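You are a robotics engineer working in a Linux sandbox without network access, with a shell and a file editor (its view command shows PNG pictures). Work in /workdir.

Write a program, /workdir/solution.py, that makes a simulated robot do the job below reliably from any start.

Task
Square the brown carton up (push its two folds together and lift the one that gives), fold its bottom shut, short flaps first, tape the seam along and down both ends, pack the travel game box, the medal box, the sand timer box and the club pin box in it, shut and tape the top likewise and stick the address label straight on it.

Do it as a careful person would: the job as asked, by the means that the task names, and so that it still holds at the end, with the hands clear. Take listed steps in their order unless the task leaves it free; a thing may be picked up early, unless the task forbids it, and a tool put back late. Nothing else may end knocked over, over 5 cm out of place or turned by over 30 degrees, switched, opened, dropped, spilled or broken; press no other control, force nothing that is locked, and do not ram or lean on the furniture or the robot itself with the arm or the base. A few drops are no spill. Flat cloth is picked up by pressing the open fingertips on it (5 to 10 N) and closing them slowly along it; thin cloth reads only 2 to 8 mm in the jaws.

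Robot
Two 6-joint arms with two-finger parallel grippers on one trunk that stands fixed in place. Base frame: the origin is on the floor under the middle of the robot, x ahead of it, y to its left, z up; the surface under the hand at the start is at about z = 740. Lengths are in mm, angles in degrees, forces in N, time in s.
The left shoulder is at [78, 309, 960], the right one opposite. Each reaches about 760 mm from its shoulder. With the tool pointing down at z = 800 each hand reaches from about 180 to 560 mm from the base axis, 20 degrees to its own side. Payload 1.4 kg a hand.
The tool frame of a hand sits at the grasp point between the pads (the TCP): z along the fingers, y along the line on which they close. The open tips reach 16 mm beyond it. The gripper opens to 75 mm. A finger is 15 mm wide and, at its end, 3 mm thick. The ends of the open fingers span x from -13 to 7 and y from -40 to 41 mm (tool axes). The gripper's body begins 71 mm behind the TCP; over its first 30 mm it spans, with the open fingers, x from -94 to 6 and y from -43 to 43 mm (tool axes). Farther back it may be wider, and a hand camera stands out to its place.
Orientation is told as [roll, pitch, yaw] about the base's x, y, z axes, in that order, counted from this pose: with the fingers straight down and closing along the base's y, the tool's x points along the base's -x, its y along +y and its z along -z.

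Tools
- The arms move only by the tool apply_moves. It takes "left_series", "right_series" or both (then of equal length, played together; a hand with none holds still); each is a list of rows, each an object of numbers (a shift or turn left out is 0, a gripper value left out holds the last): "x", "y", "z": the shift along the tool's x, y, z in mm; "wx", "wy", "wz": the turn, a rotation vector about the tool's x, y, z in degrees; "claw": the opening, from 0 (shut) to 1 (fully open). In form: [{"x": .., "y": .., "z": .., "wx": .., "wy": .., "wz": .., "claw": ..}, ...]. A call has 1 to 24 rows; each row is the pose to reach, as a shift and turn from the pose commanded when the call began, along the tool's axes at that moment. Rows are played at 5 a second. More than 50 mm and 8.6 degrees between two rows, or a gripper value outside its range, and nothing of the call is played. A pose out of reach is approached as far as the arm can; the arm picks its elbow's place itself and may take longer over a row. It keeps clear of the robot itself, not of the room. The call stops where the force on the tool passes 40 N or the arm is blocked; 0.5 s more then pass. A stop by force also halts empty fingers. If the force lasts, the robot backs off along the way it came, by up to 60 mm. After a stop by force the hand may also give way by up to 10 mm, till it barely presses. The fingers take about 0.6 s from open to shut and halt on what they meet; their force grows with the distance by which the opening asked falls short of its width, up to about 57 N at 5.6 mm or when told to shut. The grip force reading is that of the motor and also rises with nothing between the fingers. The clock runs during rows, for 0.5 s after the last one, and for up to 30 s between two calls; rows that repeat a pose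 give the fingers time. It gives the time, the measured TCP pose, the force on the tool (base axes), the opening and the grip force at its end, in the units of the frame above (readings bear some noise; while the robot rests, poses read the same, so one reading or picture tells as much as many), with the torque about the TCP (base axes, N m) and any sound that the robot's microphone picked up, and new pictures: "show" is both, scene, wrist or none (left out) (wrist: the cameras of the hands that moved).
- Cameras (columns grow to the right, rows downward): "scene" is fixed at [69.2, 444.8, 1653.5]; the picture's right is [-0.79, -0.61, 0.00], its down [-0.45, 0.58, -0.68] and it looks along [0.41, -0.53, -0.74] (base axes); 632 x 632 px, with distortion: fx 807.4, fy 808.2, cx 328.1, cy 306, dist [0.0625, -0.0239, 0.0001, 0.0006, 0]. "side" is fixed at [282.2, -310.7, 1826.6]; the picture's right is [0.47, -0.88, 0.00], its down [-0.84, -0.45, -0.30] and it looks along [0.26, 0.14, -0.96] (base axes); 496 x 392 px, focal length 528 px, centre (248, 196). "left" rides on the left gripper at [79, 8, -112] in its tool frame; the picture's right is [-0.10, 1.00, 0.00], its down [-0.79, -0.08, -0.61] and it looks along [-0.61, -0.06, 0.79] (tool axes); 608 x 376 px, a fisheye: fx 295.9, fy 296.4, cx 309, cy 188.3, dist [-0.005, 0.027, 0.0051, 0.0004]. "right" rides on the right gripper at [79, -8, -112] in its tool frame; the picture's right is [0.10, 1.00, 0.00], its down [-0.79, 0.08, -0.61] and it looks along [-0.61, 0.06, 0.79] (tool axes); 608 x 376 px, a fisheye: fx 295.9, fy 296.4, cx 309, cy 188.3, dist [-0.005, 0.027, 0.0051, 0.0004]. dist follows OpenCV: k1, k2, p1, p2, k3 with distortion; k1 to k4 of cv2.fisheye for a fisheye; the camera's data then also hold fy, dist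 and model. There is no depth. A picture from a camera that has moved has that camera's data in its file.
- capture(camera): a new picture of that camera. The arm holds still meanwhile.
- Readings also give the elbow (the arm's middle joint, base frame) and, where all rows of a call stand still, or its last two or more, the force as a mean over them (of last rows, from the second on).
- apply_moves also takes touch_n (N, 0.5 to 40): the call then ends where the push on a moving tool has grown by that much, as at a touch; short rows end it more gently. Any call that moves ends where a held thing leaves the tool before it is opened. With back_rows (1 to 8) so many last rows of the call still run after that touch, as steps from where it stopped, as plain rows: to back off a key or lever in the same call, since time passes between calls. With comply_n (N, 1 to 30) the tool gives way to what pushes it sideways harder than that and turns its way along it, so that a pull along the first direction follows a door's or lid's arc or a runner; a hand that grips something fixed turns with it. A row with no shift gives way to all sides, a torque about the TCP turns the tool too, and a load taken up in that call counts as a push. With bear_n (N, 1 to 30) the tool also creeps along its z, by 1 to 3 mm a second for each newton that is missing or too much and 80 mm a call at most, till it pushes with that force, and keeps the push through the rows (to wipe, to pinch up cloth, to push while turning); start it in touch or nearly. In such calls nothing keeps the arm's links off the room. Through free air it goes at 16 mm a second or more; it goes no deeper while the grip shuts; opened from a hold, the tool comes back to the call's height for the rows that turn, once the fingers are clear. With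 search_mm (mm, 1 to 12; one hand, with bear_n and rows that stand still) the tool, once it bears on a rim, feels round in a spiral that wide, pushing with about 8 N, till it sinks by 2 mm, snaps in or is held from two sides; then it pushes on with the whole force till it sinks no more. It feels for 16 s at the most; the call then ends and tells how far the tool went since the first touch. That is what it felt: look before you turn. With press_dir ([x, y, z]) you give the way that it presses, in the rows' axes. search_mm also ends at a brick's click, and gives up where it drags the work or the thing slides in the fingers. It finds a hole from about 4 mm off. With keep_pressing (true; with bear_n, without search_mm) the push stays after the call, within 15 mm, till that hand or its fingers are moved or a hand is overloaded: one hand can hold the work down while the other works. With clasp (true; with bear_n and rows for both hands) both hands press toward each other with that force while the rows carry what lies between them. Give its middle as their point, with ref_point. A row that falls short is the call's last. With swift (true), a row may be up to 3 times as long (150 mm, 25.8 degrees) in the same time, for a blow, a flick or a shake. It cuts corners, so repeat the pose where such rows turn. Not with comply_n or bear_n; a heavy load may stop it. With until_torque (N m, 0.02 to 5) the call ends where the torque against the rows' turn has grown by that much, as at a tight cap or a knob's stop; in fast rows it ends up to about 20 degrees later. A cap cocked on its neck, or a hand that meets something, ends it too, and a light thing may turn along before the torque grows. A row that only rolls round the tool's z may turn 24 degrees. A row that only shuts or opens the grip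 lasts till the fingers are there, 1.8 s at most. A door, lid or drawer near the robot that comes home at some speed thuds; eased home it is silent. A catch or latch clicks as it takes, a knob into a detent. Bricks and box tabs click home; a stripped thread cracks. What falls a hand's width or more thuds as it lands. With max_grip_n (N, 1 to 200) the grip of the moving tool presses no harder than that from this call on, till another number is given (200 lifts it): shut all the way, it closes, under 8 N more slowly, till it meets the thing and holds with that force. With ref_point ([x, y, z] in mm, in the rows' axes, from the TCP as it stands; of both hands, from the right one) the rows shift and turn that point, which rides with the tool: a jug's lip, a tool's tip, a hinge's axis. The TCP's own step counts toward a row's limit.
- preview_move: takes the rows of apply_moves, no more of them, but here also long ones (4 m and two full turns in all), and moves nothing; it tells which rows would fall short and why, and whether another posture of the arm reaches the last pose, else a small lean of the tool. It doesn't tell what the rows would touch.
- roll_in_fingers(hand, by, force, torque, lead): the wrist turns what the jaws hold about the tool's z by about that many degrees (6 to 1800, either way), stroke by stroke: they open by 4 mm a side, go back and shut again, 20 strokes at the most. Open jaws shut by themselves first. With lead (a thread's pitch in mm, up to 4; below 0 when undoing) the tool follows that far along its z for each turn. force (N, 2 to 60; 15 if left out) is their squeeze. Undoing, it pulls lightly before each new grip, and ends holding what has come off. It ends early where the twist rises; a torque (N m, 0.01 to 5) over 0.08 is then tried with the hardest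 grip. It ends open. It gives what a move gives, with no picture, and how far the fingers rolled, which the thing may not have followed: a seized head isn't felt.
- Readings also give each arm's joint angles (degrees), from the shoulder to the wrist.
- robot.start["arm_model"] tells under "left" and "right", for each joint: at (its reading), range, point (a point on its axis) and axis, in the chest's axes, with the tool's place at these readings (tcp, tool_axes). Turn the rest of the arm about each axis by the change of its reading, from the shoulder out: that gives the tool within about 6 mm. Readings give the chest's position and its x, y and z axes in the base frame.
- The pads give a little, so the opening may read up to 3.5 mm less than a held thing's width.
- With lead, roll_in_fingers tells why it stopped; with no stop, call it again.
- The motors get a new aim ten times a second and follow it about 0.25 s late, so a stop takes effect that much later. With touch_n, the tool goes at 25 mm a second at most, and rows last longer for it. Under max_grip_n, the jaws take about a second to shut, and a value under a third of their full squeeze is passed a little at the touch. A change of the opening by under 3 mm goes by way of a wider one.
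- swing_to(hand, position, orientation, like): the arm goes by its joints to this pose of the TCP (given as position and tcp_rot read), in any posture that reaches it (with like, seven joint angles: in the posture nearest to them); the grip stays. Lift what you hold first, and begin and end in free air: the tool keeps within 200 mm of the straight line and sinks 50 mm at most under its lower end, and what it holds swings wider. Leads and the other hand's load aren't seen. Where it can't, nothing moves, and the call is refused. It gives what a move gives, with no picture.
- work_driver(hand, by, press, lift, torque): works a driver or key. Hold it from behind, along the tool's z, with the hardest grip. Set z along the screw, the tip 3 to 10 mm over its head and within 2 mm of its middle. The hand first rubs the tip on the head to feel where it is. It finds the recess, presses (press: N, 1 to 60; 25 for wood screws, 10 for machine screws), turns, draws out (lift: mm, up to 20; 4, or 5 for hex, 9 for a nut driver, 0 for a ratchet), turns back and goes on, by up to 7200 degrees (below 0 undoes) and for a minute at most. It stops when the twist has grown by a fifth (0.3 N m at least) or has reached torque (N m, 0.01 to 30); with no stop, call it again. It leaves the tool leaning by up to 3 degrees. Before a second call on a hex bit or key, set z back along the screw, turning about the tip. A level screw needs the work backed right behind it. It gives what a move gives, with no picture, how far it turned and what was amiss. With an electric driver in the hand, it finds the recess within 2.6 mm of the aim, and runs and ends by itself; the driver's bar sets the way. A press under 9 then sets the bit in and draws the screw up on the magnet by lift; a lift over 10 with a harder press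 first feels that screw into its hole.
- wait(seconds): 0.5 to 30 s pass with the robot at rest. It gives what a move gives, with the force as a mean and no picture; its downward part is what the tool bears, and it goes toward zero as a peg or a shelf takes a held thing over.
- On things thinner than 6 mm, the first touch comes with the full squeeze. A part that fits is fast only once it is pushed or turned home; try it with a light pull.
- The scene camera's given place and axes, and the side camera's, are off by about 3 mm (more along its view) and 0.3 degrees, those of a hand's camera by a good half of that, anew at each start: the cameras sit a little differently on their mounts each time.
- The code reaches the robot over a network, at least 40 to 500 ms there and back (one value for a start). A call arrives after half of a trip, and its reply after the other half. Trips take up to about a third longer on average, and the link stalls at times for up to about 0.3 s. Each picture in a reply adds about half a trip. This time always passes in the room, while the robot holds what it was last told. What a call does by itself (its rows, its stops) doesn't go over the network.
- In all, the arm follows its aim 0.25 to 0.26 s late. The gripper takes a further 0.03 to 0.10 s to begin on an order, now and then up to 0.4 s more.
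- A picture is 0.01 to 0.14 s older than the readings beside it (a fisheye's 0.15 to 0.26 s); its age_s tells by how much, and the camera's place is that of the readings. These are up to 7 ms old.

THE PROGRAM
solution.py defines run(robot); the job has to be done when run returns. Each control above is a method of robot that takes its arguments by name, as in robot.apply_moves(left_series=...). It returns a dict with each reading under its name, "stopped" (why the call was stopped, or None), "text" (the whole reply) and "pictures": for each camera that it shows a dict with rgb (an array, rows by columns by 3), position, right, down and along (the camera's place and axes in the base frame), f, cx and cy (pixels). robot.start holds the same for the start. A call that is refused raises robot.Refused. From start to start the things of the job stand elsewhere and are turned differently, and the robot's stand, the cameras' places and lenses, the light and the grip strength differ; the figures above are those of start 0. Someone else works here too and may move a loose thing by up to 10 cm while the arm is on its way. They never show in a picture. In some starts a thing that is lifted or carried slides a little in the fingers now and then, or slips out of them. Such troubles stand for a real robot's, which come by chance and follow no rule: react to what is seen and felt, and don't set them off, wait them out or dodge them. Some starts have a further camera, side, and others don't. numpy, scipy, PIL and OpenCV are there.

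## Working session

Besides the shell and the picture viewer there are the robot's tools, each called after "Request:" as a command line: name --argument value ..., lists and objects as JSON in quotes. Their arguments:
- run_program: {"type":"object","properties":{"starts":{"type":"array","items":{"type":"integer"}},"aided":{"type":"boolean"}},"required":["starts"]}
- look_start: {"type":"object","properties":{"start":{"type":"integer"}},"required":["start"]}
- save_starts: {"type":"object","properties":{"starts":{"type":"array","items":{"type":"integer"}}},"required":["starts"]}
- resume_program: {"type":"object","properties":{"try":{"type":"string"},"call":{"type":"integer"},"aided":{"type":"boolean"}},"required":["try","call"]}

Start 0 reads:
time: 0.0
left_position: [276.6, 442.2, 991.7]
left_tcp_rot: [1.2, 0.2, 0.2]
left_wrist_force: [0.4, 0.1, 0.5]
left_torque: [0.01, -0.01, 0.03]
left_width: 74.9
left_gripper_force: 0.0
left_joint angles: [-28.0, 5.0, 0.0, 96.7, 77.8, 91.2, -27.8]
left_elbow: [98.1, 320.0, 1222.9]
right_position: [332.9, -211.5, 988.4]
right_tcp_rot: [0.5, 0.0, 0.0]
right_wrist_force: [-0.2, -1.0, -0.2]
right_torque: [-0.02, 0.01, -0.01]
right_width: 74.9
right_gripper_force: 0.0
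right_joint angles: [15.4, 12.4, 0.0, 88.9, 78.6, 89.5, 15.4]
right_elbow: [134.1, -279.9, 1218.1]
chest position: [-0.1, 0.2, 960.0]
chest axes: [[1.0, 0.0, 0.0], [0.0, 1.0, 0.0], [0.0, 0.0, 1.0]]
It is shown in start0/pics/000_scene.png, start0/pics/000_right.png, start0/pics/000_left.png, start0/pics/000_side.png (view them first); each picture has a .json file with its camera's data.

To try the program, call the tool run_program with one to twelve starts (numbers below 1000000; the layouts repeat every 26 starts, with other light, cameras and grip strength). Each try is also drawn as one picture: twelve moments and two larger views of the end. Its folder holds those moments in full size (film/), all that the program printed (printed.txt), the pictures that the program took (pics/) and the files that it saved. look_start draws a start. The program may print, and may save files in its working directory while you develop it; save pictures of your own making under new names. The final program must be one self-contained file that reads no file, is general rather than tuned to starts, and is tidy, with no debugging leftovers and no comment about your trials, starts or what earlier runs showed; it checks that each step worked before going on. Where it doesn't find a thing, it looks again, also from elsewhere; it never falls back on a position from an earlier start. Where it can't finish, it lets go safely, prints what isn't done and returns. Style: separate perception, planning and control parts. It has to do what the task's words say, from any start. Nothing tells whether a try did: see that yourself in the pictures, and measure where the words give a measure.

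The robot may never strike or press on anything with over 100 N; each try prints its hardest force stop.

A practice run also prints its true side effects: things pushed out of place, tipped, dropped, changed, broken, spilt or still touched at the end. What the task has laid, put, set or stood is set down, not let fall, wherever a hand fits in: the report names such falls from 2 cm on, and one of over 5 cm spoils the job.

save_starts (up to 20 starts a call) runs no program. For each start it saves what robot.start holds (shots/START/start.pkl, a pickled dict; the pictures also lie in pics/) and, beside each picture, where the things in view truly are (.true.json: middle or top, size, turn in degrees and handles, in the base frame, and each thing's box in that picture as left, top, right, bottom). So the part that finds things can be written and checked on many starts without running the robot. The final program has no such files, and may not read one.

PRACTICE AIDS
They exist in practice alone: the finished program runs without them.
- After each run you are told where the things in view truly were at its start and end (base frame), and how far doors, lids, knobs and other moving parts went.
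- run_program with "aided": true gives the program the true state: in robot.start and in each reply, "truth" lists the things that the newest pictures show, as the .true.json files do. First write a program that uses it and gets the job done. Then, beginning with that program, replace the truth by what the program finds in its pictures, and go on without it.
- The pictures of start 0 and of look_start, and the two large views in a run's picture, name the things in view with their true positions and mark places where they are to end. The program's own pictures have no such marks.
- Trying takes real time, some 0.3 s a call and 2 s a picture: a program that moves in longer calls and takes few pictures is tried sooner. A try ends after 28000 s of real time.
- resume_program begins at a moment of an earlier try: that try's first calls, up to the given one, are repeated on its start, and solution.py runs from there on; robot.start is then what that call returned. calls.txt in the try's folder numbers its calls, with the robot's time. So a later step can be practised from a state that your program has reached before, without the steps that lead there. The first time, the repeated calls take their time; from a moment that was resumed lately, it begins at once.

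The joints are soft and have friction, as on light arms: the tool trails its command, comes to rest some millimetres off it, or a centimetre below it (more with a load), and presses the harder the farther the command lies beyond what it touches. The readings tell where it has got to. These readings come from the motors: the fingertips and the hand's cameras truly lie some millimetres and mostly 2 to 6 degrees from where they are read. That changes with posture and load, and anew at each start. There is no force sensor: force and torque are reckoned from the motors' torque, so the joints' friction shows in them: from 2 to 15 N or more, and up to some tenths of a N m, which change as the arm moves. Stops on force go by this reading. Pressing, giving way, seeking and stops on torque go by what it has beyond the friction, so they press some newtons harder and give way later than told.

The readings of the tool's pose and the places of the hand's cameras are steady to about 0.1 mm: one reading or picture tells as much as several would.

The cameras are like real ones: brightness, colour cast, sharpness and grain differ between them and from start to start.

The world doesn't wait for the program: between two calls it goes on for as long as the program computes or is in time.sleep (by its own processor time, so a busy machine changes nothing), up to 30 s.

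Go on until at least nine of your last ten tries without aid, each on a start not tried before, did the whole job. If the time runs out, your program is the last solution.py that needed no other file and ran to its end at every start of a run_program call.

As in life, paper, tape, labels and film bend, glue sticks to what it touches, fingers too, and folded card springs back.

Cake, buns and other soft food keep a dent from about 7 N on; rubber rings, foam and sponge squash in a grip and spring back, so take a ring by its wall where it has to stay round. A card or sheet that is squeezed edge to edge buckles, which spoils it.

```bash
cd /workdir; ls -laR . | head -50; nproc; free -g; python3 -c "import cv2, scipy, numpy; print(cv2.__version__, scipy.__version__, numpy.__version__)"
```

```text
.:
total 16
drwxr-xr-x  4 agent agent 4096 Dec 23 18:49 .
drwxr-xr-x 22 root  root  4096 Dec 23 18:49 ..
drwxr-xr-x  2 agent agent 4096 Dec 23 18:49 pics
drwxr-xr-x  3 agent agent 4096 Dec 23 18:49 start0

./pics:
total 8
drwxr-xr-x 2 agent agent 4096 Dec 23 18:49 .
drwxr-xr-x 4 agent agent 4096 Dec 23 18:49 ..

./start0:
total 12
drwxr-xr-x 3 agent agent 4096 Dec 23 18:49 .
drwxr-xr-x 4 agent agent 4096 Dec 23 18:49 ..
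drwxr-xr-x 2 agent agent 4096 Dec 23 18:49 pics

./start0/pics:
total 1516
drwxr-xr-x 2 agent agent   4096 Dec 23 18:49 .
drwxr-xr-x 3 agent agent   4096 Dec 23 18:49 ..
-rw-r--r-- 1 agent agent    270 Jan  1  1970 000_left.json
-rw-r--r-- 1 agent agent 315398 Jan  1  1970 000_left.png
-rw-r--r-- 1 agent agent    270 Jan  1  1970 000_right.json
-rw-r--r-- 1 agent agent 323727 Jan  1  1970 000_right.png
-rw-r--r-- 1 agent agent    273 Jan  1  1970 000_scene.json
-rw-r--r-- 1 agent agent 548121 Jan  1  1970 000_scene.png
-rw-r--r-- 1 agent agent    197 Jan  1  1970 000_side.json
-rw-r--r-- 1 agent agent 331478 Jan  1  1970 000_side.png
2
               total        used        free      shared  buff/cache   available
Mem:               3           0           3           0           0           3
Swap:              0           0           0
4.12.0 1.16.1 2.3.5
```

View /workdir/start0/pics/000_scene.png

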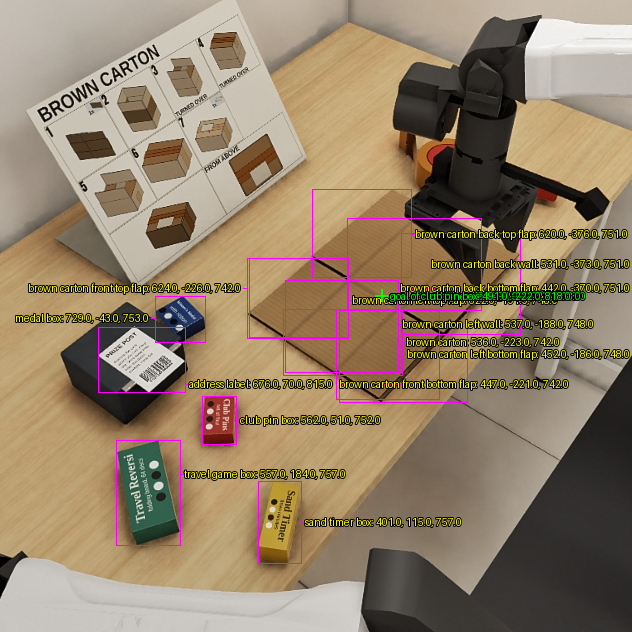

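View /workdir/start0/pics/000_side.png

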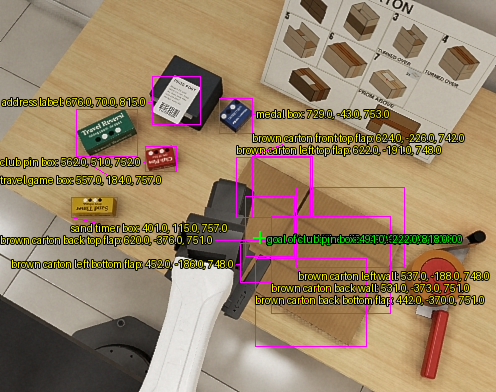

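View /workdir/start0/pics/000_left.png

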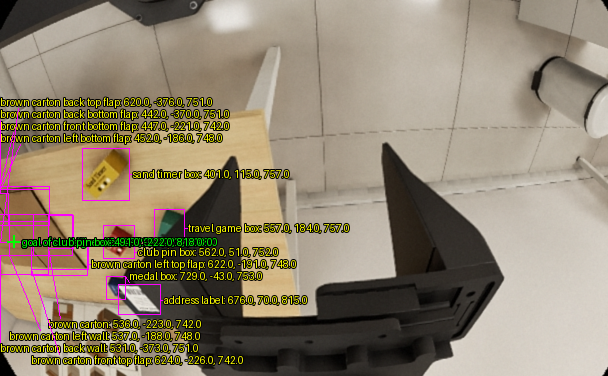

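View /workdir/start0/pics/000_right.png

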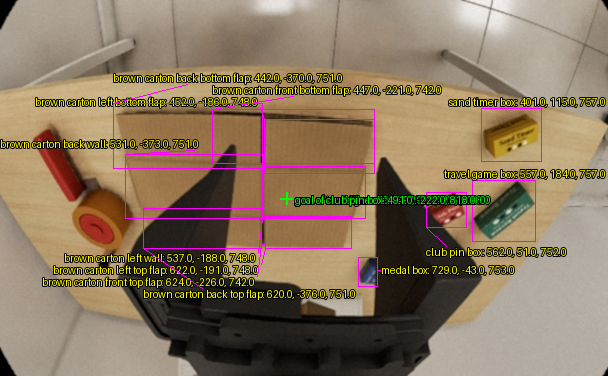

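Request:
save_starts --starts '[0,1,2,3,4,5,6,7,8,9,10,11,12]'

```text
shots/0: start.pkl, pics/000_scene.true.json, pics/000_right.true.json, pics/000_left.true.json, pics/000_side.true.json
shots/1: start.pkl, pics/000_scene.true.json, pics/000_right.true.json, pics/000_left.true.json, pics/000_side.true.json
shots/2: start.pkl, pics/000_scene.true.json, pics/000_right.true.json, pics/000_left.true.json, pics/000_side.true.json
shots/3: start.pkl, pics/000_scene.true.json, pics/000_right.true.json, pics/000_left.true.json, pics/000_side.true.json
shots/4: start.pkl, pics/000_scene.true.json, pics/000_right.true.json, pics/000_left.true.json, pics/000_side.true.json
shots/5: start.pkl, pics/000_scene.true.json, pics/000_right.true.json, pics/000_left.true.json, pics/000_side.true.json
shots/6: start.pkl, pics/000_scene.true.json, pics/000_right.true.json, pics/000_left.true.json, pics/000_side.true.json
shots/7: start.pkl, pics/000_scene.true.json, pics/000_right.true.json, pics/000_left.true.json, pics/000_side.true.json
shots/8: start.pkl, pics/000_scene.true.json, pics/000_right.true.json, pics/000_left.true.json, pics/000_side.true.json
shots/9: start.pkl, pics/000_scene.true.json, pics/000_right.true.json, pics/000_left.true.json, pics/000_side.true.json
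shots/10: start.pkl, pics/000_scene.true.json, pics/000_right.true.json, pics/000_left.true.json, pics/000_side.true.json
shots/11: start.pkl, pics/000_scene.true.json, pics/000_right.true.json, pics/000_left.true.json, pics/000_side.true.json
shots/12: start.pkl, pics/000_scene.true.json, pics/000_right.true.json, pics/000_left.true.json, pics/000_side.true.json
```

```bash
cd /workdir; cat start0/pics/*.json; ls -R shots | head -40
```

```text
{"position": [198.8, 446.4, 1103.9], "right": [0.0942, 0.9952, 0.0235], "down": [0.7893, -0.089, 0.6076], "along": [0.6068, -0.0387, -0.7939], "f": 295.9, "cx": 309.0, "cy": 188.3, "fy": 296.4, "dist": [-0.005, 0.027, 0.0051, 0.0004], "model": "fisheye", "age_s": 0.196}{"position": [254.2, -219.3, 1101.5], "right": [-0.0978, 0.9951, 0.0102], "down": [0.7871, 0.0712, 0.6128], "along": [0.609, 0.0679, -0.7902], "f": 295.9, "cx": 309.0, "cy": 188.3, "fy": 296.4, "dist": [-0.005, 0.027, 0.0051, 0.0004], "model": "fisheye", "age_s": 0.196}{"position": [69.2, 444.8, 1653.5], "right": [-0.7893, -0.6141, 0.0], "down": [-0.4529, 0.5821, -0.6754], "along": [0.4147, -0.533, -0.7375], "f": 807.4, "cx": 328.1, "cy": 306.0, "fy": 808.2, "dist": [0.0625, -0.0239, 0.0001, 0.0006, 0], "model": "radial", "age_s": 0.132}{"position": [282.2, -310.7, 1826.6], "right": [0.4736, -0.8807, 0.0], "down": [-0.8414, -0.4525, -0.2955], "along": [0.2602, 0.1399, -0.9554], "f": 528.2, "cx": 248.0, "cy": 196.0, "age_s": 0.112}shots:
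0
1
10
11
12
2
3
4
5
6
7
8
9

shots/0:
pics
start.pkl

shots/0/pics:
000_left.json
000_left.png
000_left.true.json
000_right.json
000_right.png
000_right.true.json
000_scene.json
000_scene.png
000_scene.true.json
000_side.json
000_side.png
000_side.true.json

shots/1:
pics
start.pkl

shots/1/pics:
000_left.json
000_left.png
```

Request:
save_starts --starts '[13,14,15,16,17,18,19,20,21,22,23,24,25]'

```text
shots/13: start.pkl, pics/000_scene.true.json, pics/000_right.true.json, pics/000_left.true.json, pics/000_side.true.json
shots/14: start.pkl, pics/000_scene.true.json, pics/000_right.true.json, pics/000_left.true.json, pics/000_side.true.json
shots/15: start.pkl, pics/000_scene.true.json, pics/000_right.true.json, pics/000_left.true.json, pics/000_side.true.json
shots/16: start.pkl, pics/000_scene.true.json, pics/000_right.true.json, pics/000_left.true.json, pics/000_side.true.json
shots/17: start.pkl, pics/000_scene.true.json, pics/000_right.true.json, pics/000_left.true.json, pics/000_side.true.json
shots/18: start.pkl, pics/000_scene.true.json, pics/000_right.true.json, pics/000_left.true.json, pics/000_side.true.json
shots/19: start.pkl, pics/000_scene.true.json, pics/000_right.true.json, pics/000_left.true.json, pics/000_side.true.json
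shots/20: start.pkl, pics/000_scene.true.json, pics/000_right.true.json, pics/000_left.true.json, pics/000_side.true.json
shots/21: start.pkl, pics/000_scene.true.json, pics/000_right.true.json, pics/000_left.true.json, pics/000_side.true.json
shots/22: start.pkl, pics/000_scene.true.json, pics/000_right.true.json, pics/000_left.true.json, pics/000_side.true.json
shots/23: start.pkl, pics/000_scene.true.json, pics/000_right.true.json, pics/000_left.true.json, pics/000_side.true.json
shots/24: start.pkl, pics/000_scene.true.json, pics/000_right.true.json, pics/000_left.true.json, pics/000_side.true.json
shots/25: start.pkl, pics/000_scene.true.json, pics/000_right.true.json, pics/000_left.true.json, pics/000_side.true.json
```

```bash
cd /workdir; cat shots/0/pics/000_scene.true.json; echo; cat shots/0/pics/000_side.true.json; python3 -c "
import pickle
d=pickle.load(open('shots/0/start.pkl','rb'))
for k,v in d.items():
    if k=='pictures':
        for c,p in v.items(): print(c,{kk:(vv if kk!='rgb' else vv.shape) for kk,vv in p.items()})
    else: print(k,repr(v))
"
```

```text
{"time_s": 0.0, "things": [{"name": "brown carton", "centre": [536.0, -223.0, 742.0], "size": [220.0, 101.0, 4.0], "yaw": -92.0, "tilt": 0, "foot_top_z": [740.0, 743.0], "box": [283, 309, 402, 375]}, {"name": "travel game box", "centre": [557.0, 184.0, 757.0], "size": [115.0, 52.0, 34.0], "yaw": -33.0, "tilt": 0, "foot_top_z": [740.0, 774.0], "box": [116, 440, 180, 545]}, {"name": "brown carton inside", "top": [491.0, -222.0, 818.0], "size": [208.0, 138.0], "yaw": -92.0}, {"name": "medal box", "centre": [729.0, -43.0, 753.0], "size": [56.0, 50.0, 26.0], "yaw": 168.0, "tilt": 0, "foot_top_z": [740.0, 766.0], "box": [155, 296, 205, 342]}, {"name": "sand timer box", "centre": [401.0, 115.0, 757.0],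 "size": [85.0, 34.0, 34.0], "yaw": 119.0, "tilt": 0, "foot_top_z": [740.0, 774.0], "box": [258, 481, 301, 563]}, {"name": "club pin box", "centre": [562.0, 51.0, 752.0], "size": [60.0, 40.0, 24.0], "yaw": 130.0, "tilt": 0, "foot_top_z": [740.0, 764.0], "box": [202, 396, 236, 444]}, {"name": "address label", "centre": [676.0, 70.0, 815.0], "size": [64.0, 96.0, 0.0], "yaw": -90.0, "tilt": 0, "foot_top_z": [814.0, 816.0], "box": [98, 327, 185, 392]}, {"name": "brown carton left bottom flap", "centre": [452.0, -186.0, 748.0], "handles": [[421.0, -209.0, 749.0]], "moves": "turns", "axis": [-0.03, -1.0, 0.03], "pivot": [490.0, -187.0, 748.0], "now": 0.0, "shut_open": [90.0, 0.0], "box": [336, 309, 439, 399]}, {"name": "brown carton front bottom flap", "centre": [447.0, -221.0, 742.0], "handles": [[418.0, -184.0, 742.0]], "moves": "turns", "axis": [0.03, 1.0, 0.0], "pivot": [485.0, -222.0, 742.0], "now": 0.0, "shut_open": [90.0, 0.0], "box": [339, 310, 467, 402]}, {"name": "brown carton back bottom flap", "centre": [442.0, -370.0, 751.0], "handles": [[411.0, -405.0, 751.0]], "moves": "turns", "axis": [-0.03, -1.0, 0.0], "pivot": [480.0, -372.0, 751.0], "now": 0.0, "shut_open": [90.0, 0.0], "box": [401, 233, 520, 334]}, {"name": "brown carton left wall", "centre": [537.0, -188.0, 748.0], "moves": "turns", "axis": [-1.0, 0.03, 0.0], "pivot": [534.0, -263.0, 749.0], "now": 2.0, "shut_open": [90.0, 0.0], "box": [285, 280, 398, 372]}, {"name": "brown carton back wall", "centre": [531.0, -373.0, 751.0], "moves": "turns", "axis": [-1.0, 0.03, 0.0], "pivot": [527.0, -483.0, 749.0], "now": 178.0, "shut_open": [90.0, 0.0], "box": [347, 218, 481, 310]}, {"name": "brown carton left top flap", "centre": [622.0, -191.0, 748.0], "handles": [[651.0, -192.0, 748.0]], "moves": "turns", "axis":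 [0.03, 1.0, -0.03], "pivot": [583.0, -190.0, 748.0], "now": 0.0, "shut_open": [90.0, 0.0], "box": [249, 258, 348, 337]}, {"name": "brown carton front top flap", "centre": [624.0, -226.0, 742.0], "handles": [[654.0, -227.0, 742.0]], "moves": "turns", "axis": [-0.03, -1.0, 0.0], "pivot": [586.0, -225.0, 742.0], "now": 0.0, "shut_open": [90.0, 0.0], "box": [247, 258, 348, 338]}, {"name": "brown carton back top flap", "centre": [620.0, -376.0, 751.0], "handles": [[649.0, -377.0, 751.0]], "moves": "turns", "axis": [0.03, 1.0, 0.0], "pivot": [581.0, -375.0, 751.0], "now": 0.0, "shut_open": [90.0, 0.0], "box": [312, 189, 411, 277]}]}
{"time_s": 0.0, "things": [{"name": "brown carton", "centre": [536.0, -223.0, 742.0], "size": [220.0, 101.0, 4.0], "yaw": -92.0, "tilt": 0, "foot_top_z": [740.0, 743.0]}, {"name": "travel game box", "centre": [557.0, 184.0, 757.0], "size": [115.0, 52.0, 34.0], "yaw": -33.0, "tilt": 0, "foot_top_z": [740.0, 774.0], "box": [76, 109, 137, 156]}, {"name": "brown carton inside", "top": [491.0, -222.0, 818.0], "size": [208.0, 138.0], "yaw": -92.0}, {"name": "medal box", "centre": [729.0, -43.0, 753.0], "size": [56.0, 50.0, 26.0], "yaw": 168.0, "tilt": 0, "foot_top_z": [740.0, 766.0], "box": [219, 98, 252, 133]}, {"name": "sand timer box", "centre": [401.0, 115.0, 757.0], "size": [85.0, 34.0, 34.0], "yaw": 119.0, "tilt": 0, "foot_top_z": [740.0, 774.0], "box": [71, 197, 117, 217]}, {"name": "club pin box", "centre": [562.0, 51.0, 752.0], "size": [60.0, 40.0, 24.0], "yaw": 130.0, "tilt": 0, "foot_top_z": [740.0, 764.0], "box": [145, 146, 176, 171]}, {"name": "address label", "centre": [676.0, 70.0, 815.0], "size": [64.0, 96.0, 0.0], "yaw": -90.0, "tilt": 0, "foot_top_z": [814.0, 816.0], "box": [152, 76, 200, 124]}, {"name": "brown carton left bottom flap",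 "centre": [452.0, -186.0, 748.0], "handles": [[421.0, -209.0, 749.0]], "moves": "turns", "axis": [-0.03, -1.0, 0.03], "pivot": [490.0, -187.0, 748.0], "now": 0.0, "shut_open": [90.0, 0.0], "box": [240, 243, 271, 282]}, {"name": "brown carton front bottom flap", "centre": [447.0, -221.0, 742.0], "handles": [[418.0, -184.0, 742.0]], "moves": "turns", "axis": [0.03, 1.0, 0.0], "pivot": [485.0, -222.0, 742.0], "now": 0.0, "shut_open": [90.0, 0.0]}, {"name": "brown carton back bottom flap", "centre": [442.0, -370.0, 751.0], "handles": [[411.0, -405.0, 751.0]], "moves": "turns", "axis": [-0.03, -1.0, 0.0], "pivot": [480.0, -372.0, 751.0], "now": 0.0, "shut_open": [90.0, 0.0], "box": [255, 258, 366, 346]}, {"name": "brown carton left wall", "centre": [537.0, -188.0, 748.0], "moves": "turns", "axis": [-1.0, 0.03, 0.0], "pivot": [534.0, -263.0, 749.0], "now": 2.0, "shut_open": [90.0, 0.0], "box": [245, 196, 294, 256]}, {"name": "brown carton back wall", "centre": [531.0, -373.0, 751.0], "moves": "turns", "axis": [-1.0, 0.03, 0.0], "pivot": [527.0, -483.0, 749.0], "now": 178.0, "shut_open": [90.0, 0.0], "box": [271, 216, 390, 313]}, {"name": "brown carton left top flap", "centre": [622.0, -191.0, 748.0], "handles": [[651.0, -192.0, 748.0]], "moves": "turns", "axis": [0.03, 1.0, -0.03], "pivot": [583.0, -190.0, 748.0], "now": 0.0, "shut_open": [90.0, 0.0], "box": [236, 157, 310, 217]}, {"name": "brown carton front top flap", "centre": [624.0, -226.0, 742.0], "handles": [[654.0, -227.0, 742.0]], "moves": "turns", "axis": [-0.03, -1.0, 0.0], "pivot": [586.0, -225.0, 742.0], "now": 0.0, "shut_open": [90.0, 0.0], "box": [252, 156, 312, 217]}, {"name": "brown carton back top flap", "centre": [620.0, -376.0, 751.0], "handles": [[649.0, -377.0, 751.0]], "moves": "turns", "axis": [0.03, 1.0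, 0.0], "pivot": [581.0, -375.0, 751.0], "now": 0.0, "shut_open": [90.0, 0.0], "box": [296, 187, 404, 267]}]}stopped None
text 'time: 0.0\nleft_position: [276.6, 442.2, 991.7]\nleft_tcp_rot: [1.2, 0.2, 0.2]\nleft_wrist_force: [0.4, 0.1, 0.5]\nleft_torque: [0.01, -0.01, 0.03]\nleft_width: 74.9\nleft_gripper_force: 0.0\nleft_joint angles: [-28.0, 5.0, 0.0, 96.7, 77.8, 91.2, -27.8]\nleft_elbow: [98.1, 320.0, 1222.9]\nright_position: [332.9, -211.5, 988.4]\nright_tcp_rot: [0.5, 0.0, 0.0]\nright_wrist_force: [-0.2, -1.0, -0.2]\nright_torque: [-0.02, 0.01, -0.01]\nright_width: 74.9\nright_gripper_force: 0.0\nright_joint angles: [15.4, 12.4, 0.0, 88.9, 78.6, 89.5, 15.4]\nright_elbow: [134.1, -279.9, 1218.1]\nchest position: [-0.1, 0.2, 960.0]\nchest axes: [[1.0, 0.0, 0.0], [0.0, 1.0, 0.0], [0.0, 0.0, 1.0]]'
time 0.0
left_position [276.6, 442.2, 991.7]
left_tcp_rot [1.2, 0.2, 0.2]
left_wrist_force [0.4, 0.1, 0.5]
left_torque [0.01, -0.01, 0.03]
left_width 74.9
left_gripper_force 0.0
left_joint angles [-28.0, 5.0, 0.0, 96.7, 77.8, 91.2, -27.8]
left_elbow [98.1, 320.0, 1222.9]
right_position [332.9, -211.5, 988.4]
right_tcp_rot [0.5, 0.0, 0.0]
right_wrist_force [-0.2, -1.0, -0.2]
right_torque [-0.02, 0.01, -0.01]
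right_width 74.9
right_gripper_force 0.0
right_joint angles [15.4, 12.4, 0.0, 88.9, 78.6, 89.5, 15.4]
right_elbow [134.1, -279.9, 1218.1]
chest position [-0.1, 0.2, 960.0]
chest axes [[1.0, 0.0, 0.0], [0.0, 1.0, 0.0], [0.0, 0.0, 1.0]]
scene {'position': array([  69.2,  444.8, 1653.5]), 'right': array([-0.7893, -0.6141,  0.    ]), 'down': array([-0.4529,  0.5821, -0.6754]), 'along': array([ 0.4147, -0.533 , -0.7375]), 'f': 807.4, 'cx': 328.1, 'cy': 306.0, 'fy': 808.2, 'dist': array([ 0.0625, -0.0239,  0.0001,  0.0006,  0.    ]), 'model': 'radial', 'age_s': 0.132, 'rgb': (632, 632, 3)}
right {'position': array([ 254.2, -219.3, 1101.5]), 'right': array([-0.0978,  0.9951,  0.0102]), 'down': array([0.7871, 0.0712, 0.6128]), 'along': array([ 0.609 ,  0.0679, -0.7902]), 'f': 295.9, 'cx': 309.0, 'cy': 188.3, 'fy': 296.4, 'dist': array([-0.005 ,  0.027 ,  0.0051,  0.0004]), 'model': 'fisheye', 'age_s': 0.196, 'rgb': (376, 608, 3)}
left {'position': array([ 198.8,  446.4, 1103.9]), 'right': array([0.0942, 0.9952, 0.0235]), 'down': array([ 0.7893, -0.089 ,  0.6076]), 'along': array([ 0.6068, -0.0387, -0.7939]), 'f': 295.9, 'cx': 309.0, 'cy': 188.3, 'fy': 296.4, 'dist': array([-0.005 ,  0.027 ,  0.0051,  0.0004]), 'model': 'fisheye', 'age_s': 0.196, 'rgb': (376, 608, 3)}
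side {'position': array([ 282.2, -310.7, 1826.6]), 'right': array([ 0.4736, -0.8807,  0.    ]), 'down': array([-0.8414, -0.4525, -0.2955]), 'along': array([ 0.2602,  0.1399, -0.9554]), 'f': 528.2, 'cx': 248.0, 'cy': 196.0, 'age_s': 0.112, 'rgb': (392, 496, 3)}
arm_model {'left': {'at': [-27.98, 5.01, 0.0, 96.75, 77.82, 91.18, -27.79], 'range': [[-148.0, 173.0], [-88.0, 118.0], [0.0, 0.0], [2.0, 175.0], [-88.0, 88.0], [2.0, 178.0], [-118.0, 118.0]], 'point': [[60.0, 300.0, -40.9], [77.7, 309.4, 0.0], [77.7, 309.4, 0.0], [98.0, 320.2, 263.0], [320.6, 438.5, 271.8], [356.0, 457.3, 198.1], [321.0, 439.5, 162.5]], 'axis': [[0.0, 0.0, -1.0], [-0.4692, 0.8831, 0.0], [0.0, 0.0, 0.0], [-0.4692, 0.8831, 0.0], [-0.4692, 0.8831, 0.0], [0.8831, 0.4692, 0.0074], [0.0031, -0.0216, 0.9998]], 'slides': [False, False, False, False, False, False, False], 'tcp': [276.6, 442.2, 31.7], 'tool_axes': [[-1.0, -0.0035, 0.003], [-0.0034, 0.9998, 0.0217], [-0.0031, 0.0216, -0.9998]]}, 'right': {'at': [15.41, 12.39, 0.0, 88.9, 78.57, 89.55, 15.41], 'range': [[-148.0, 173.0], [-88.0, 118.0], [0.0, 0.0], [2.0, 175.0], [-88.0, 88.0], [2.0, 178.0], [-118.0, 118.0]], 'point': [[60.0, -300.0, -40.9], [79.3, -294.7, 0.0], [79.3, -294.7, 0.0], [133.9, -279.6, 257.9], [376.8, -212.7, 268.7], [415.1, -202.1, 194.8], [377.0, -212.3, 159.4]], 'axis': [[0.0, 0.0, 1.0], [-0.2657, 0.9641, 0.0], [0.0, 0.0, 0.0], [-0.2657, 0.9641, 0.0], [-0.2657, 0.9641, 0.0], [-0.9641, -0.2657, -0.0024], [0.0002, 0.0082, -1.0]], 'slides': [False, False, False, False, False, False, False], 'tcp': [333.0, -211.3, 28.4], 'tool_axes': [[-1.0, 0.0, -0.0002], [0.0, 1.0, 0.0082], [0.0002, 0.0082, -1.0]]}}
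```

```bash
cd /workdir; mkdir -p view; cat > mont.py <<'EOF'
import pickle,cv2,numpy as np,sys
def load(s): return pickle.load(open(f'shots/{s}/start.pkl','rb'))
for k,rng in enumerate([range(0,9),range(9,18),range(18,26)]):
    ims=[]
    for s in rng:
        im=load(s)['scene']['rgb'][:,:,::-1].copy()
        im=cv2.resize(im,(600,600))
        cv2.putText(im,str(s),(10,30),0,1,(0,0,255),2)
        ims.append(im)
    while len(ims)<9: ims.append(np.zeros_like(ims[0]))
    cv2.imwrite(f'view/m{k}.jpg',np.vstack([np.hstack(ims[i*3:i*3+3]) for i in range(3)]))
im=load(0)['scene']['rgb'][:,:,::-1]
cv2.imwrite('view/sheet.png',cv2.resize(im[0:290,20:320],None,fx=4,fy=4,interpolation=cv2.INTER_CUBIC))
EOF
python3 mont.py
python3 - <<'EOF'
import json,pickle
for s in range(26):
    T={}
    import glob
    for f in glob.glob(f'/workdir/shots/{s}/pics/*.true.json'):
        for t in json.load(open(f))['things']: T[t['name']]=t
    d=pickle.load(open(f'/workdir/shots/{s}/start.pkl','rb'))
    print(s, 'cams',[c for c in ('scene','side','left','right') if c in d], d['scene']['position'], d['scene']['rgb'].shape, d['left_position'], d['right_position'])
    for n,t in T.items():
        if 'size' in t: print('   ',n,t.get('centre',t.get('top')),t['size'],t['yaw'],t.get('foot_top_z'))
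EOF
```

```text
Traceback (most recent call last):
  File "/workdir/mont.py", line 6, in <module>
    im=load(s)['scene']['rgb'][:,:,::-1].copy()
       ~~~~~~~^^^^^^^^^
KeyError: 'scene'
Traceback (most recent call last):
  File "<stdin>", line 8, in <module>
KeyError: 'scene'
```

View /workdir/view/m0.jpg

```text
The path /workdir/view/m0.jpg does not exist. Please provide a valid path.
```

View /workdir/view/sheet.png

```text
The path /workdir/view/sheet.png does not exist. Please provide a valid path.
```

```bash
cd /workdir; sed -i "s/load(s)\['scene'\]/load(s)['pictures']['scene']/; s/load(0)\['scene'\]/load(0)['pictures']['scene']/" mont.py; python3 mont.py
python3 - <<'EOF'
import json,pickle
for s in range(26):
    T={}
    import glob
    for f in glob.glob(f'/workdir/shots/{s}/pics/*.true.json'):
        for t in json.load(open(f))['things']: T[t['name']]=t
    d=pickle.load(open(f'/workdir/shots/{s}/start.pkl','rb'))
    P=d['pictures']
    print(s, [c for c in P], P['scene']['position'], P['scene']['rgb'].shape, d['left_position'], d['right_position'],d['chest position'])
    print('    ',' | '.join(f"{n[:9]} {[int(v) for v in t.get('centre',t.get('top'))]} {[int(v) for v in t['size']]} {int(t['yaw'])}" for n,t in T.items() if 'size' in t))
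EOF
```

```text
0 ['scene', 'right', 'left', 'side'] [  69.2  444.8 1653.5] (632, 632, 3) [276.6, 442.2, 991.7] [332.9, -211.5, 988.4] [-0.1, 0.2, 960.0]
     brown car [536, -223, 742] [220, 101, 4] -92 | travel ga [557, 184, 757] [115, 52, 34] -33 | brown car [491, -222, 818] [208, 138] -92 | medal box [729, -43, 753] [56, 50, 26] 168 | sand time [401, 115, 757] [85, 34, 34] 119 | club pin  [562, 51, 752] [60, 40, 24] 130 | address l [676, 70, 815] [64, 96, 0] -90
1 ['scene', 'right', 'left', 'side'] [ -59.7 -699.4 1484.6] (632, 632, 3) [302.5, 144.6, 982.0] [292.6, -161.2, 1003.0] [-0.0, -0.1, 959.8]
     brown car [360, -188, 742] [220, 101, 4] -89 | travel ga [500, 101, 757] [115, 52, 34] -171 | brown car [316, -189, 818] [208, 138] -89 | medal box [473, 218, 753] [56, 50, 26] -105 | sand time [291, 223, 757] [85, 34, 34] 99 | club pin  [322, 82, 752] [60, 40, 24] -174 | address l [611, 100, 815] [64, 96, 0] -88
2 ['scene', 'right', 'left', 'side'] [ 102.8 -746.5 1464. ] (632, 632, 3) [324.6, 74.4, 956.1] [345.7, -190.7, 955.2] [-0.2, 0.0, 960.0]
     brown car [382, -167, 742] [220, 101, 4] -88 | travel ga [379, 27, 757] [115, 52, 34] -18 | brown car [337, -169, 818] [208, 138] -88 | medal box [262, 83, 753] [56, 50, 26] -108 | sand time [281, 183, 757] [85, 34, 34] 102 | club pin  [408, 209, 752] [60, 40, 24] 37 | address l [557, 58, 815] [64, 96, 0] -67
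3 ['scene', 'right', 'left', 'side'] [ 293.6 -689.2 1457.8] (632, 632, 3) [261.6, 463.1, 1011.0] [308.8, -126.7, 955.5] [-0.0, 0.2, 960.0]
     brown car [455, -114, 742] [220, 101, 4] -91 | travel ga [476, 76, 757] [115, 52, 34] 94 | brown car [411, -113, 818] [208, 138] -91 | medal box [374, 46, 753] [56, 50, 26] -87 | sand time [500, 250, 757] [85, 34, 34] -27 | club pin  [374, 148, 752] [60, 40, 24] -85 | address l [574, 48, 815] [64, 96, 0] -64
4 ['scene', 'right', 'left', 'side'] [ 451.  -791.1 1364.5] (632, 632, 3) [290.3, 418.4, 955.3] [335.9, -206.8, 955.3] [-0.0, 0.0, 960.0]
     brown car [421, -206, 742] [220, 101, 4] -9 | travel ga [501, 105, 757] [115, 52, 34] -81 | brown car [414, -250, 818] [208, 138] -9 | medal box [407, 8, 753] [56, 50, 26] -93 | sand time [375, 100, 757] [85, 34, 34] -91 | club pin  [328, -12, 752] [60, 40, 24] -16 | address l [589, 47, 815] [64, 96, 0] -87
5 ['scene', 'right', 'left', 'side'] [ 225.6  611.8 1666. ] (632, 632, 3) [307.2, 545.7, 955.9] [264.2, -66.6, 1005.0] [-0.1, 0.1, 960.0]
     brown car [509, -113, 742] [220, 101, 4] -78 | travel ga [551, 203, 757] [115, 52, 34] 91 | brown car [465, -123, 818] [208, 138] -78 | medal box [464, 95, 753] [56, 50, 26] -61 | sand time [533, 319, 757] [85, 34, 34] 4 | club pin  [369, 214, 752] [60, 40, 24] -44 | address l [647, 187, 815] [64, 96, 0] -82
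6 ['scene', 'right', 'left', 'side'] [ 107.5 -741.3 1454.5] (632, 632, 3) [318.8, 105.1, 955.6] [300.5, -146.1, 1000.8] [-0.0, 0.1, 959.9]
     brown car [459, -178, 742] [220, 101, 4] -101 | travel ga [531, 16, 757] [115, 52, 34] -95 | brown car [416, -170, 818] [208, 138] -101 | medal box [450, 52, 753] [56, 50, 26] -78 | sand time [372, 162, 757] [85, 34, 34] 75 | club pin  [537, 144, 752] [60, 40, 24] 99 | address l [625, 115, 815] [64, 96, 0] -74
7 ['scene', 'right', 'left', 'side'] [ 100.7 -685.3 1417.3] (632, 632, 3) [304.9, 135.3, 955.7] [307.8, -127.2, 955.6] [0.1, -0.0, 959.9]
     brown car [408, -119, 742] [220, 101, 4] -88 | travel ga [480, 95, 757] [115, 52, 34] 79 | brown car [364, -121, 818] [208, 138] -88 | medal box [358, 73, 753] [56, 50, 26] 84 | sand time [367, 286, 757] [85, 34, 34] 18 | club pin  [350, 208, 752] [60, 40, 24] -100 | address l [570, 241, 815] [64, 96, 0] -104
8 ['scene', 'right', 'left', 'side'] [  48.3  700.5 1352.6] (632, 632, 3) [273.8, 190.0, 1024.3] [262.3, -79.2, 1007.3] [-0.0, 0.0, 960.0]
     brown car [396, -76, 742] [220, 101, 4] -50 | travel ga [483, 118, 757] [115, 52, 34] 23 | brown car [362, -105, 818] [208, 138] -50 | medal box [525, 246, 753] [56, 50, 26] 132 | sand time [353, 319, 757] [85, 34, 34] 139 | club pin  [285, 226, 752] [60, 40, 24] 174 | address l [610, 114, 815] [64, 96, 0] -92
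9 ['scene', 'right', 'left', 'side'] [ 236.9  513.1 1690.9] (632, 632, 3) [277.6, 440.4, 1012.9] [347.2, -188.2, 955.5] [0.3, -0.0, 960.2]
     brown car [535, -185, 742] [220, 101, 4] -90 | travel ga [584, 148, 757] [115, 52, 34] 73 | brown car [490, -185, 818] [208, 138] -90 | medal box [542, 43, 753] [56, 50, 26] -10 | sand time [426, 167, 757] [85, 34, 34] -89 | club pin  [405, -28, 752] [60, 40, 24] -140 | address l [676, 70, 815] [64, 96, 0] -90
10 ['scene', 'right', 'left', 'side'] [   4.8 -730.9 1464.4] (632, 632, 3) [297.3, 403.8, 953.2] [291.7, -265.6, 981.8] [-0.1, -0.0, 960.0]
     brown car [470, -261, 742] [220, 101, 4] -74 | travel ga [527, -18, 757] [115, 52, 34] -80 | brown car [427, -273, 818] [208, 138] -74 | medal box [678, -156, 753] [56, 50, 26] -158 | sand time [355, 165, 757] [85, 34, 34] -100 | club pin  [404, 36, 752] [60, 40, 24] -37 | address l [624, -24, 815] [64, 96, 0] -71
11 ['scene', 'right', 'left', 'side'] [ 402.6 -687.  1542.2] (632, 632, 3) [266.0, 454.6, 988.5] [311.9, -121.4, 1002.6] [-0.2, 0.1, 960.1]
     brown car [485, -135, 742] [220, 101, 4] -90 | travel ga [506, 54, 757] [115, 52, 34] 152 | brown car [440, -135, 818] [208, 138] -90 | medal box [658, -40, 753] [56, 50, 26] -140 | sand time [354, 153, 757] [85, 34, 34] -110 | club pin  [526, 227, 752] [60, 40, 24] -94 | address l [626, 120, 815] [64, 96, 0] -90
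12 ['scene', 'right', 'left', 'side'] [  73.9  455.2 1748.6] (632, 632, 3) [283.2, 431.8, 976.4] [342.2, -196.4, 955.6] [0.1, 0.2, 960.1]
     brown car [421, -206, 742] [220, 101, 4] -75 | travel ga [465, 37, 757] [115, 52, 34] -105 | brown car [378, -217, 818] [208, 138] -75 | medal box [557, 198, 753] [56, 50, 26] -170 | sand time [412, 163, 757] [85, 34, 34] -64 | club pin  [350, -14, 752] [60, 40, 24] -39 | address l [667, 47, 815] [64, 96, 0] -67
13 ['scene', 'right', 'left', 'side'] [ 698.9  751.9 1474.9] (632, 632, 3) [282.6, 431.3, 953.2] [329.0, -218.0, 989.9] [-0.1, -0.1, 960.2]
     brown car [490, -229, 742] [220, 101, 4] -101 | travel ga [415, -30, 757] [115, 52, 34] -149 | brown car [447, -220, 818] [208, 138] -101 | medal box [535, 20, 753] [56, 50, 26] 107 | sand time [400, 150, 757] [85, 34, 34] -129 | club pin  [293, -10, 752] [60, 40, 24] -94 | address l [568, 154, 815] [64, 96, 0] -95
14 ['scene', 'right', 'left', 'side'] [ 848.8 -494.1 1571.6] (632, 632, 3) [314.7, 97.6, 955.7] [348.9, -185.0, 955.3] [-0.1, -0.0, 960.0]
     brown car [435, -135, 742] [220, 101, 4] -90 | travel ga [530, 232, 757] [115, 52, 34] 179 | brown car [390, -135, 818] [208, 138] -90 | medal box [467, 23, 753] [56, 50, 26] 122 | sand time [414, 152, 757] [85, 34, 34] -31 | club pin  [294, 83, 752] [60, 40, 24] -119 | address l [576, 120, 815] [64, 96, 0] -90
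15 ['scene', 'right', 'left', 'side'] [ -20.7 -741.8 1890.7] (632, 632, 3) [323.3, 82.4, 956.1] [327.3, -221.4, 955.3] [0.0, 0.0, 960.0]
     brown car [472, -214, 742] [220, 101, 4] -86 | travel ga [585, -20, 757] [115, 52, 34] 167 | brown car [428, -217, 818] [208, 138] -86 | medal box [698, -82, 753] [56, 50, 26] -157 | sand time [432, -21, 757] [85, 34, 34] 49 | club pin  [422, 196, 752] [60, 40, 24] 91 | address l [635, 153, 815] [64, 96, 0] -80
16 ['scene', 'right', 'left', 'side'] [ 733.5  917.1 1784.8] (632, 632, 3) [275.7, 446.0, 954.7] [347.6, -192.0, 955.1] [-0.2, 0.0, 960.0]
     brown car [391, -177, 742] [220, 101, 4] -79 | travel ga [465, 44, 757] [115, 52, 34] -99 | brown car [348, -185, 818] [208, 138] -79 | medal box [434, 210, 753] [56, 50, 26] 133 | sand time [391, 41, 757] [85, 34, 34] 86 | club pin  [306, 90, 752] [60, 40, 24] 20 | address l [560, 149, 815] [64, 96, 0] -82
17 ['scene', 'right', 'left', 'side'] [  35.6  358.2 1656.1] (632, 632, 3) [295.6, 406.2, 953.2] [332.4, -316.9, 958.3] [-0.1, -0.1, 960.1]
     brown car [479, -260, 742] [220, 101, 4] -77 | travel ga [538, -31, 757] [115, 52, 34] -86 | brown car [436, -270, 818] [208, 138] -77 | medal box [439, 6, 753] [56, 50, 26] -177 | sand time [490, 120, 757] [85, 34, 34] 35 | club pin  [371, -101, 752] [60, 40, 24] 2 | address l [640, 64, 815] [64, 96, 0] -69 | red tape  [504, -619, 769] [307, 125, 58] 23
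18 ['scene', 'right', 'left', 'side'] [ 374.3 -862.  1403.1] (632, 632, 3) [326.0, 79.4, 955.6] [279.6, -183.6, 1007.5] [0.0, 0.0, 960.0]
     brown car [509, -246, 742] [220, 101, 4] -73 | travel ga [467, -25, 757] [115, 52, 34] -80 | brown car [467, -259, 818] [208, 138] -73 | medal box [383, -106, 753] [56, 50, 26] -8 | sand time [366, 21, 757] [85, 34, 34] 56 | club pin  [426, 141, 752] [60, 40, 24] -32 | address l [556, 9, 815] [64, 96, 0] -77 | label fee [590, 18, 777] [120, 118, 75] -77
19 ['scene', 'right', 'left', 'side'] [ 227.9 -755.7 1510.4] (632, 632, 3) [318.4, 100.9, 955.7] [297.8, -152.2, 1003.2] [0.1, 0.0, 959.9]
     brown car [385, -185, 742] [220, 101, 4] -90 | travel ga [277, 9, 757] [115, 52, 34] -129 | brown car [340, -185, 818] [208, 138] -90 | medal box [562, -93, 753] [56, 50, 26] -63 | sand time [274, 145, 757] [85, 34, 34] 165 | club pin  [452, 147, 752] [60, 40, 24] -104 | address l [526, 70, 815] [64, 96, 0] -90 | label fee [561, 70, 777] [120, 118, 75] -90
20 ['scene', 'right', 'left', 'side'] [ 349.7 -731.  1504. ] (632, 632, 3) [313.0, 114.8, 956.1] [292.7, -161.2, 1022.1] [-0.0, -0.0, 960.2]
     travel ga [509, 54, 757] [115, 52, 34] -117 | brown car [444, -161, 818] [208, 138] -98 | medal box [363, 6, 753] [56, 50, 26] -92 | sand time [468, 196, 757] [85, 34, 34] 33 | club pin  [365, 96, 752] [60, 40, 24] 31 | address l [630, 114, 815] [64, 96, 0] -93 | label fee [665, 112, 777] [120, 118, 75] -93
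21 ['scene', 'right', 'left', 'side'] [-104.6 -773.1 1409.2] (632, 632, 3) [297.2, 396.5, 952.5] [327.8, -260.3, 1014.3] [0.1, -0.1, 959.9]
     brown car [413, -236, 742] [220, 101, 4] -83 | travel ga [451, 80, 757] [115, 52, 34] -75 | brown car [369, -241, 818] [208, 138] -83 | medal box [383, -56, 753] [56, 50, 26] -71 | sand time [330, 70, 757] [85, 34, 34] -37 | club pin  [302, -48, 752] [60, 40, 24] -82 | address l [565, -61, 815] [64, 96, 0] -112
22 ['scene', 'right', 'left', 'side'] [ 194.9  522.8 1675.4] (632, 632, 3) [277.2, 440.5, 998.0] [344.7, -193.8, 955.2] [-0.1, 0.2, 960.2]
     brown car [372, -212, 742] [220, 101, 4] -49 | travel ga [446, 70, 757] [115, 52, 34] -97 | brown car [338, -241, 818] [208, 138] -49 | medal box [318, 102, 753] [56, 50, 26] 91 | sand time [431, 244, 757] [85, 34, 34] 8 | club pin  [319, 0, 752] [60, 40, 24] 170 | address l [556, 108, 815] [64, 96, 0] -102 | label fee [590, 101, 777] [120, 118, 75] -102
23 ['scene', 'right', 'left', 'side'] [ 151.6  485.2 1638. ] (632, 632, 3) [276.8, 442.8, 954.4] [355.4, -219.7, 955.1] [0.2, -0.0, 960.1]
     brown car [448, -217, 742] [220, 101, 4] -21 | travel ga [519, 80, 757] [115, 52, 34] -95 | brown car [432, -258, 818] [208, 138] -21 | medal box [400, 9, 753] [56, 50, 26] -128 | sand time [513, 303, 757] [85, 34, 34] 62 | club pin  [398, 109, 752] [60, 40, 24] -1 | address l [625, 213, 815] [64, 96, 0] -121 | red tape  [500, -486, 769] [307, 125, 58] 6
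24 ['scene', 'right', 'left', 'side'] [ 344.7 -655.4 1589.2] (632, 632, 3) [354.1, 178.9, 955.5] [264.5, -72.8, 975.9] [0.1, 0.1, 959.9]
     brown car [451, -108, 742] [220, 101, 4] -102 | travel ga [534, 97, 757] [115, 52, 34] -93 | brown car [408, -99, 818] [208, 138] -102 | medal box [440, 73, 753] [56, 50, 26] 121 | sand time [399, 254, 757] [85, 34, 34] -26 | club pin  [534, 317, 752] [60, 40, 24] 9 | address l [637, 157, 815] [64, 96, 0] -70
25 ['scene', 'right', 'left', 'side'] [ 120.6 -696.1 1404.4] (632, 632, 3) [320.0, 93.6, 976.8] [371.0, -196.8, 954.7] [0.1, -0.0, 960.1]
     brown car [489, -159, 742] [220, 101, 4] -70 | travel ga [454, 104, 757] [115, 52, 34] -75 | brown car [447, -174, 818] [208, 138] -70 | medal box [372, 259, 753] [56, 50, 26] -18 | sand time [314, 122, 757] [85, 34, 34] -166 | club pin  [611, 44, 752] [60, 40, 24] -176 | address l [577, 176, 815] [64, 96, 0] -106
```

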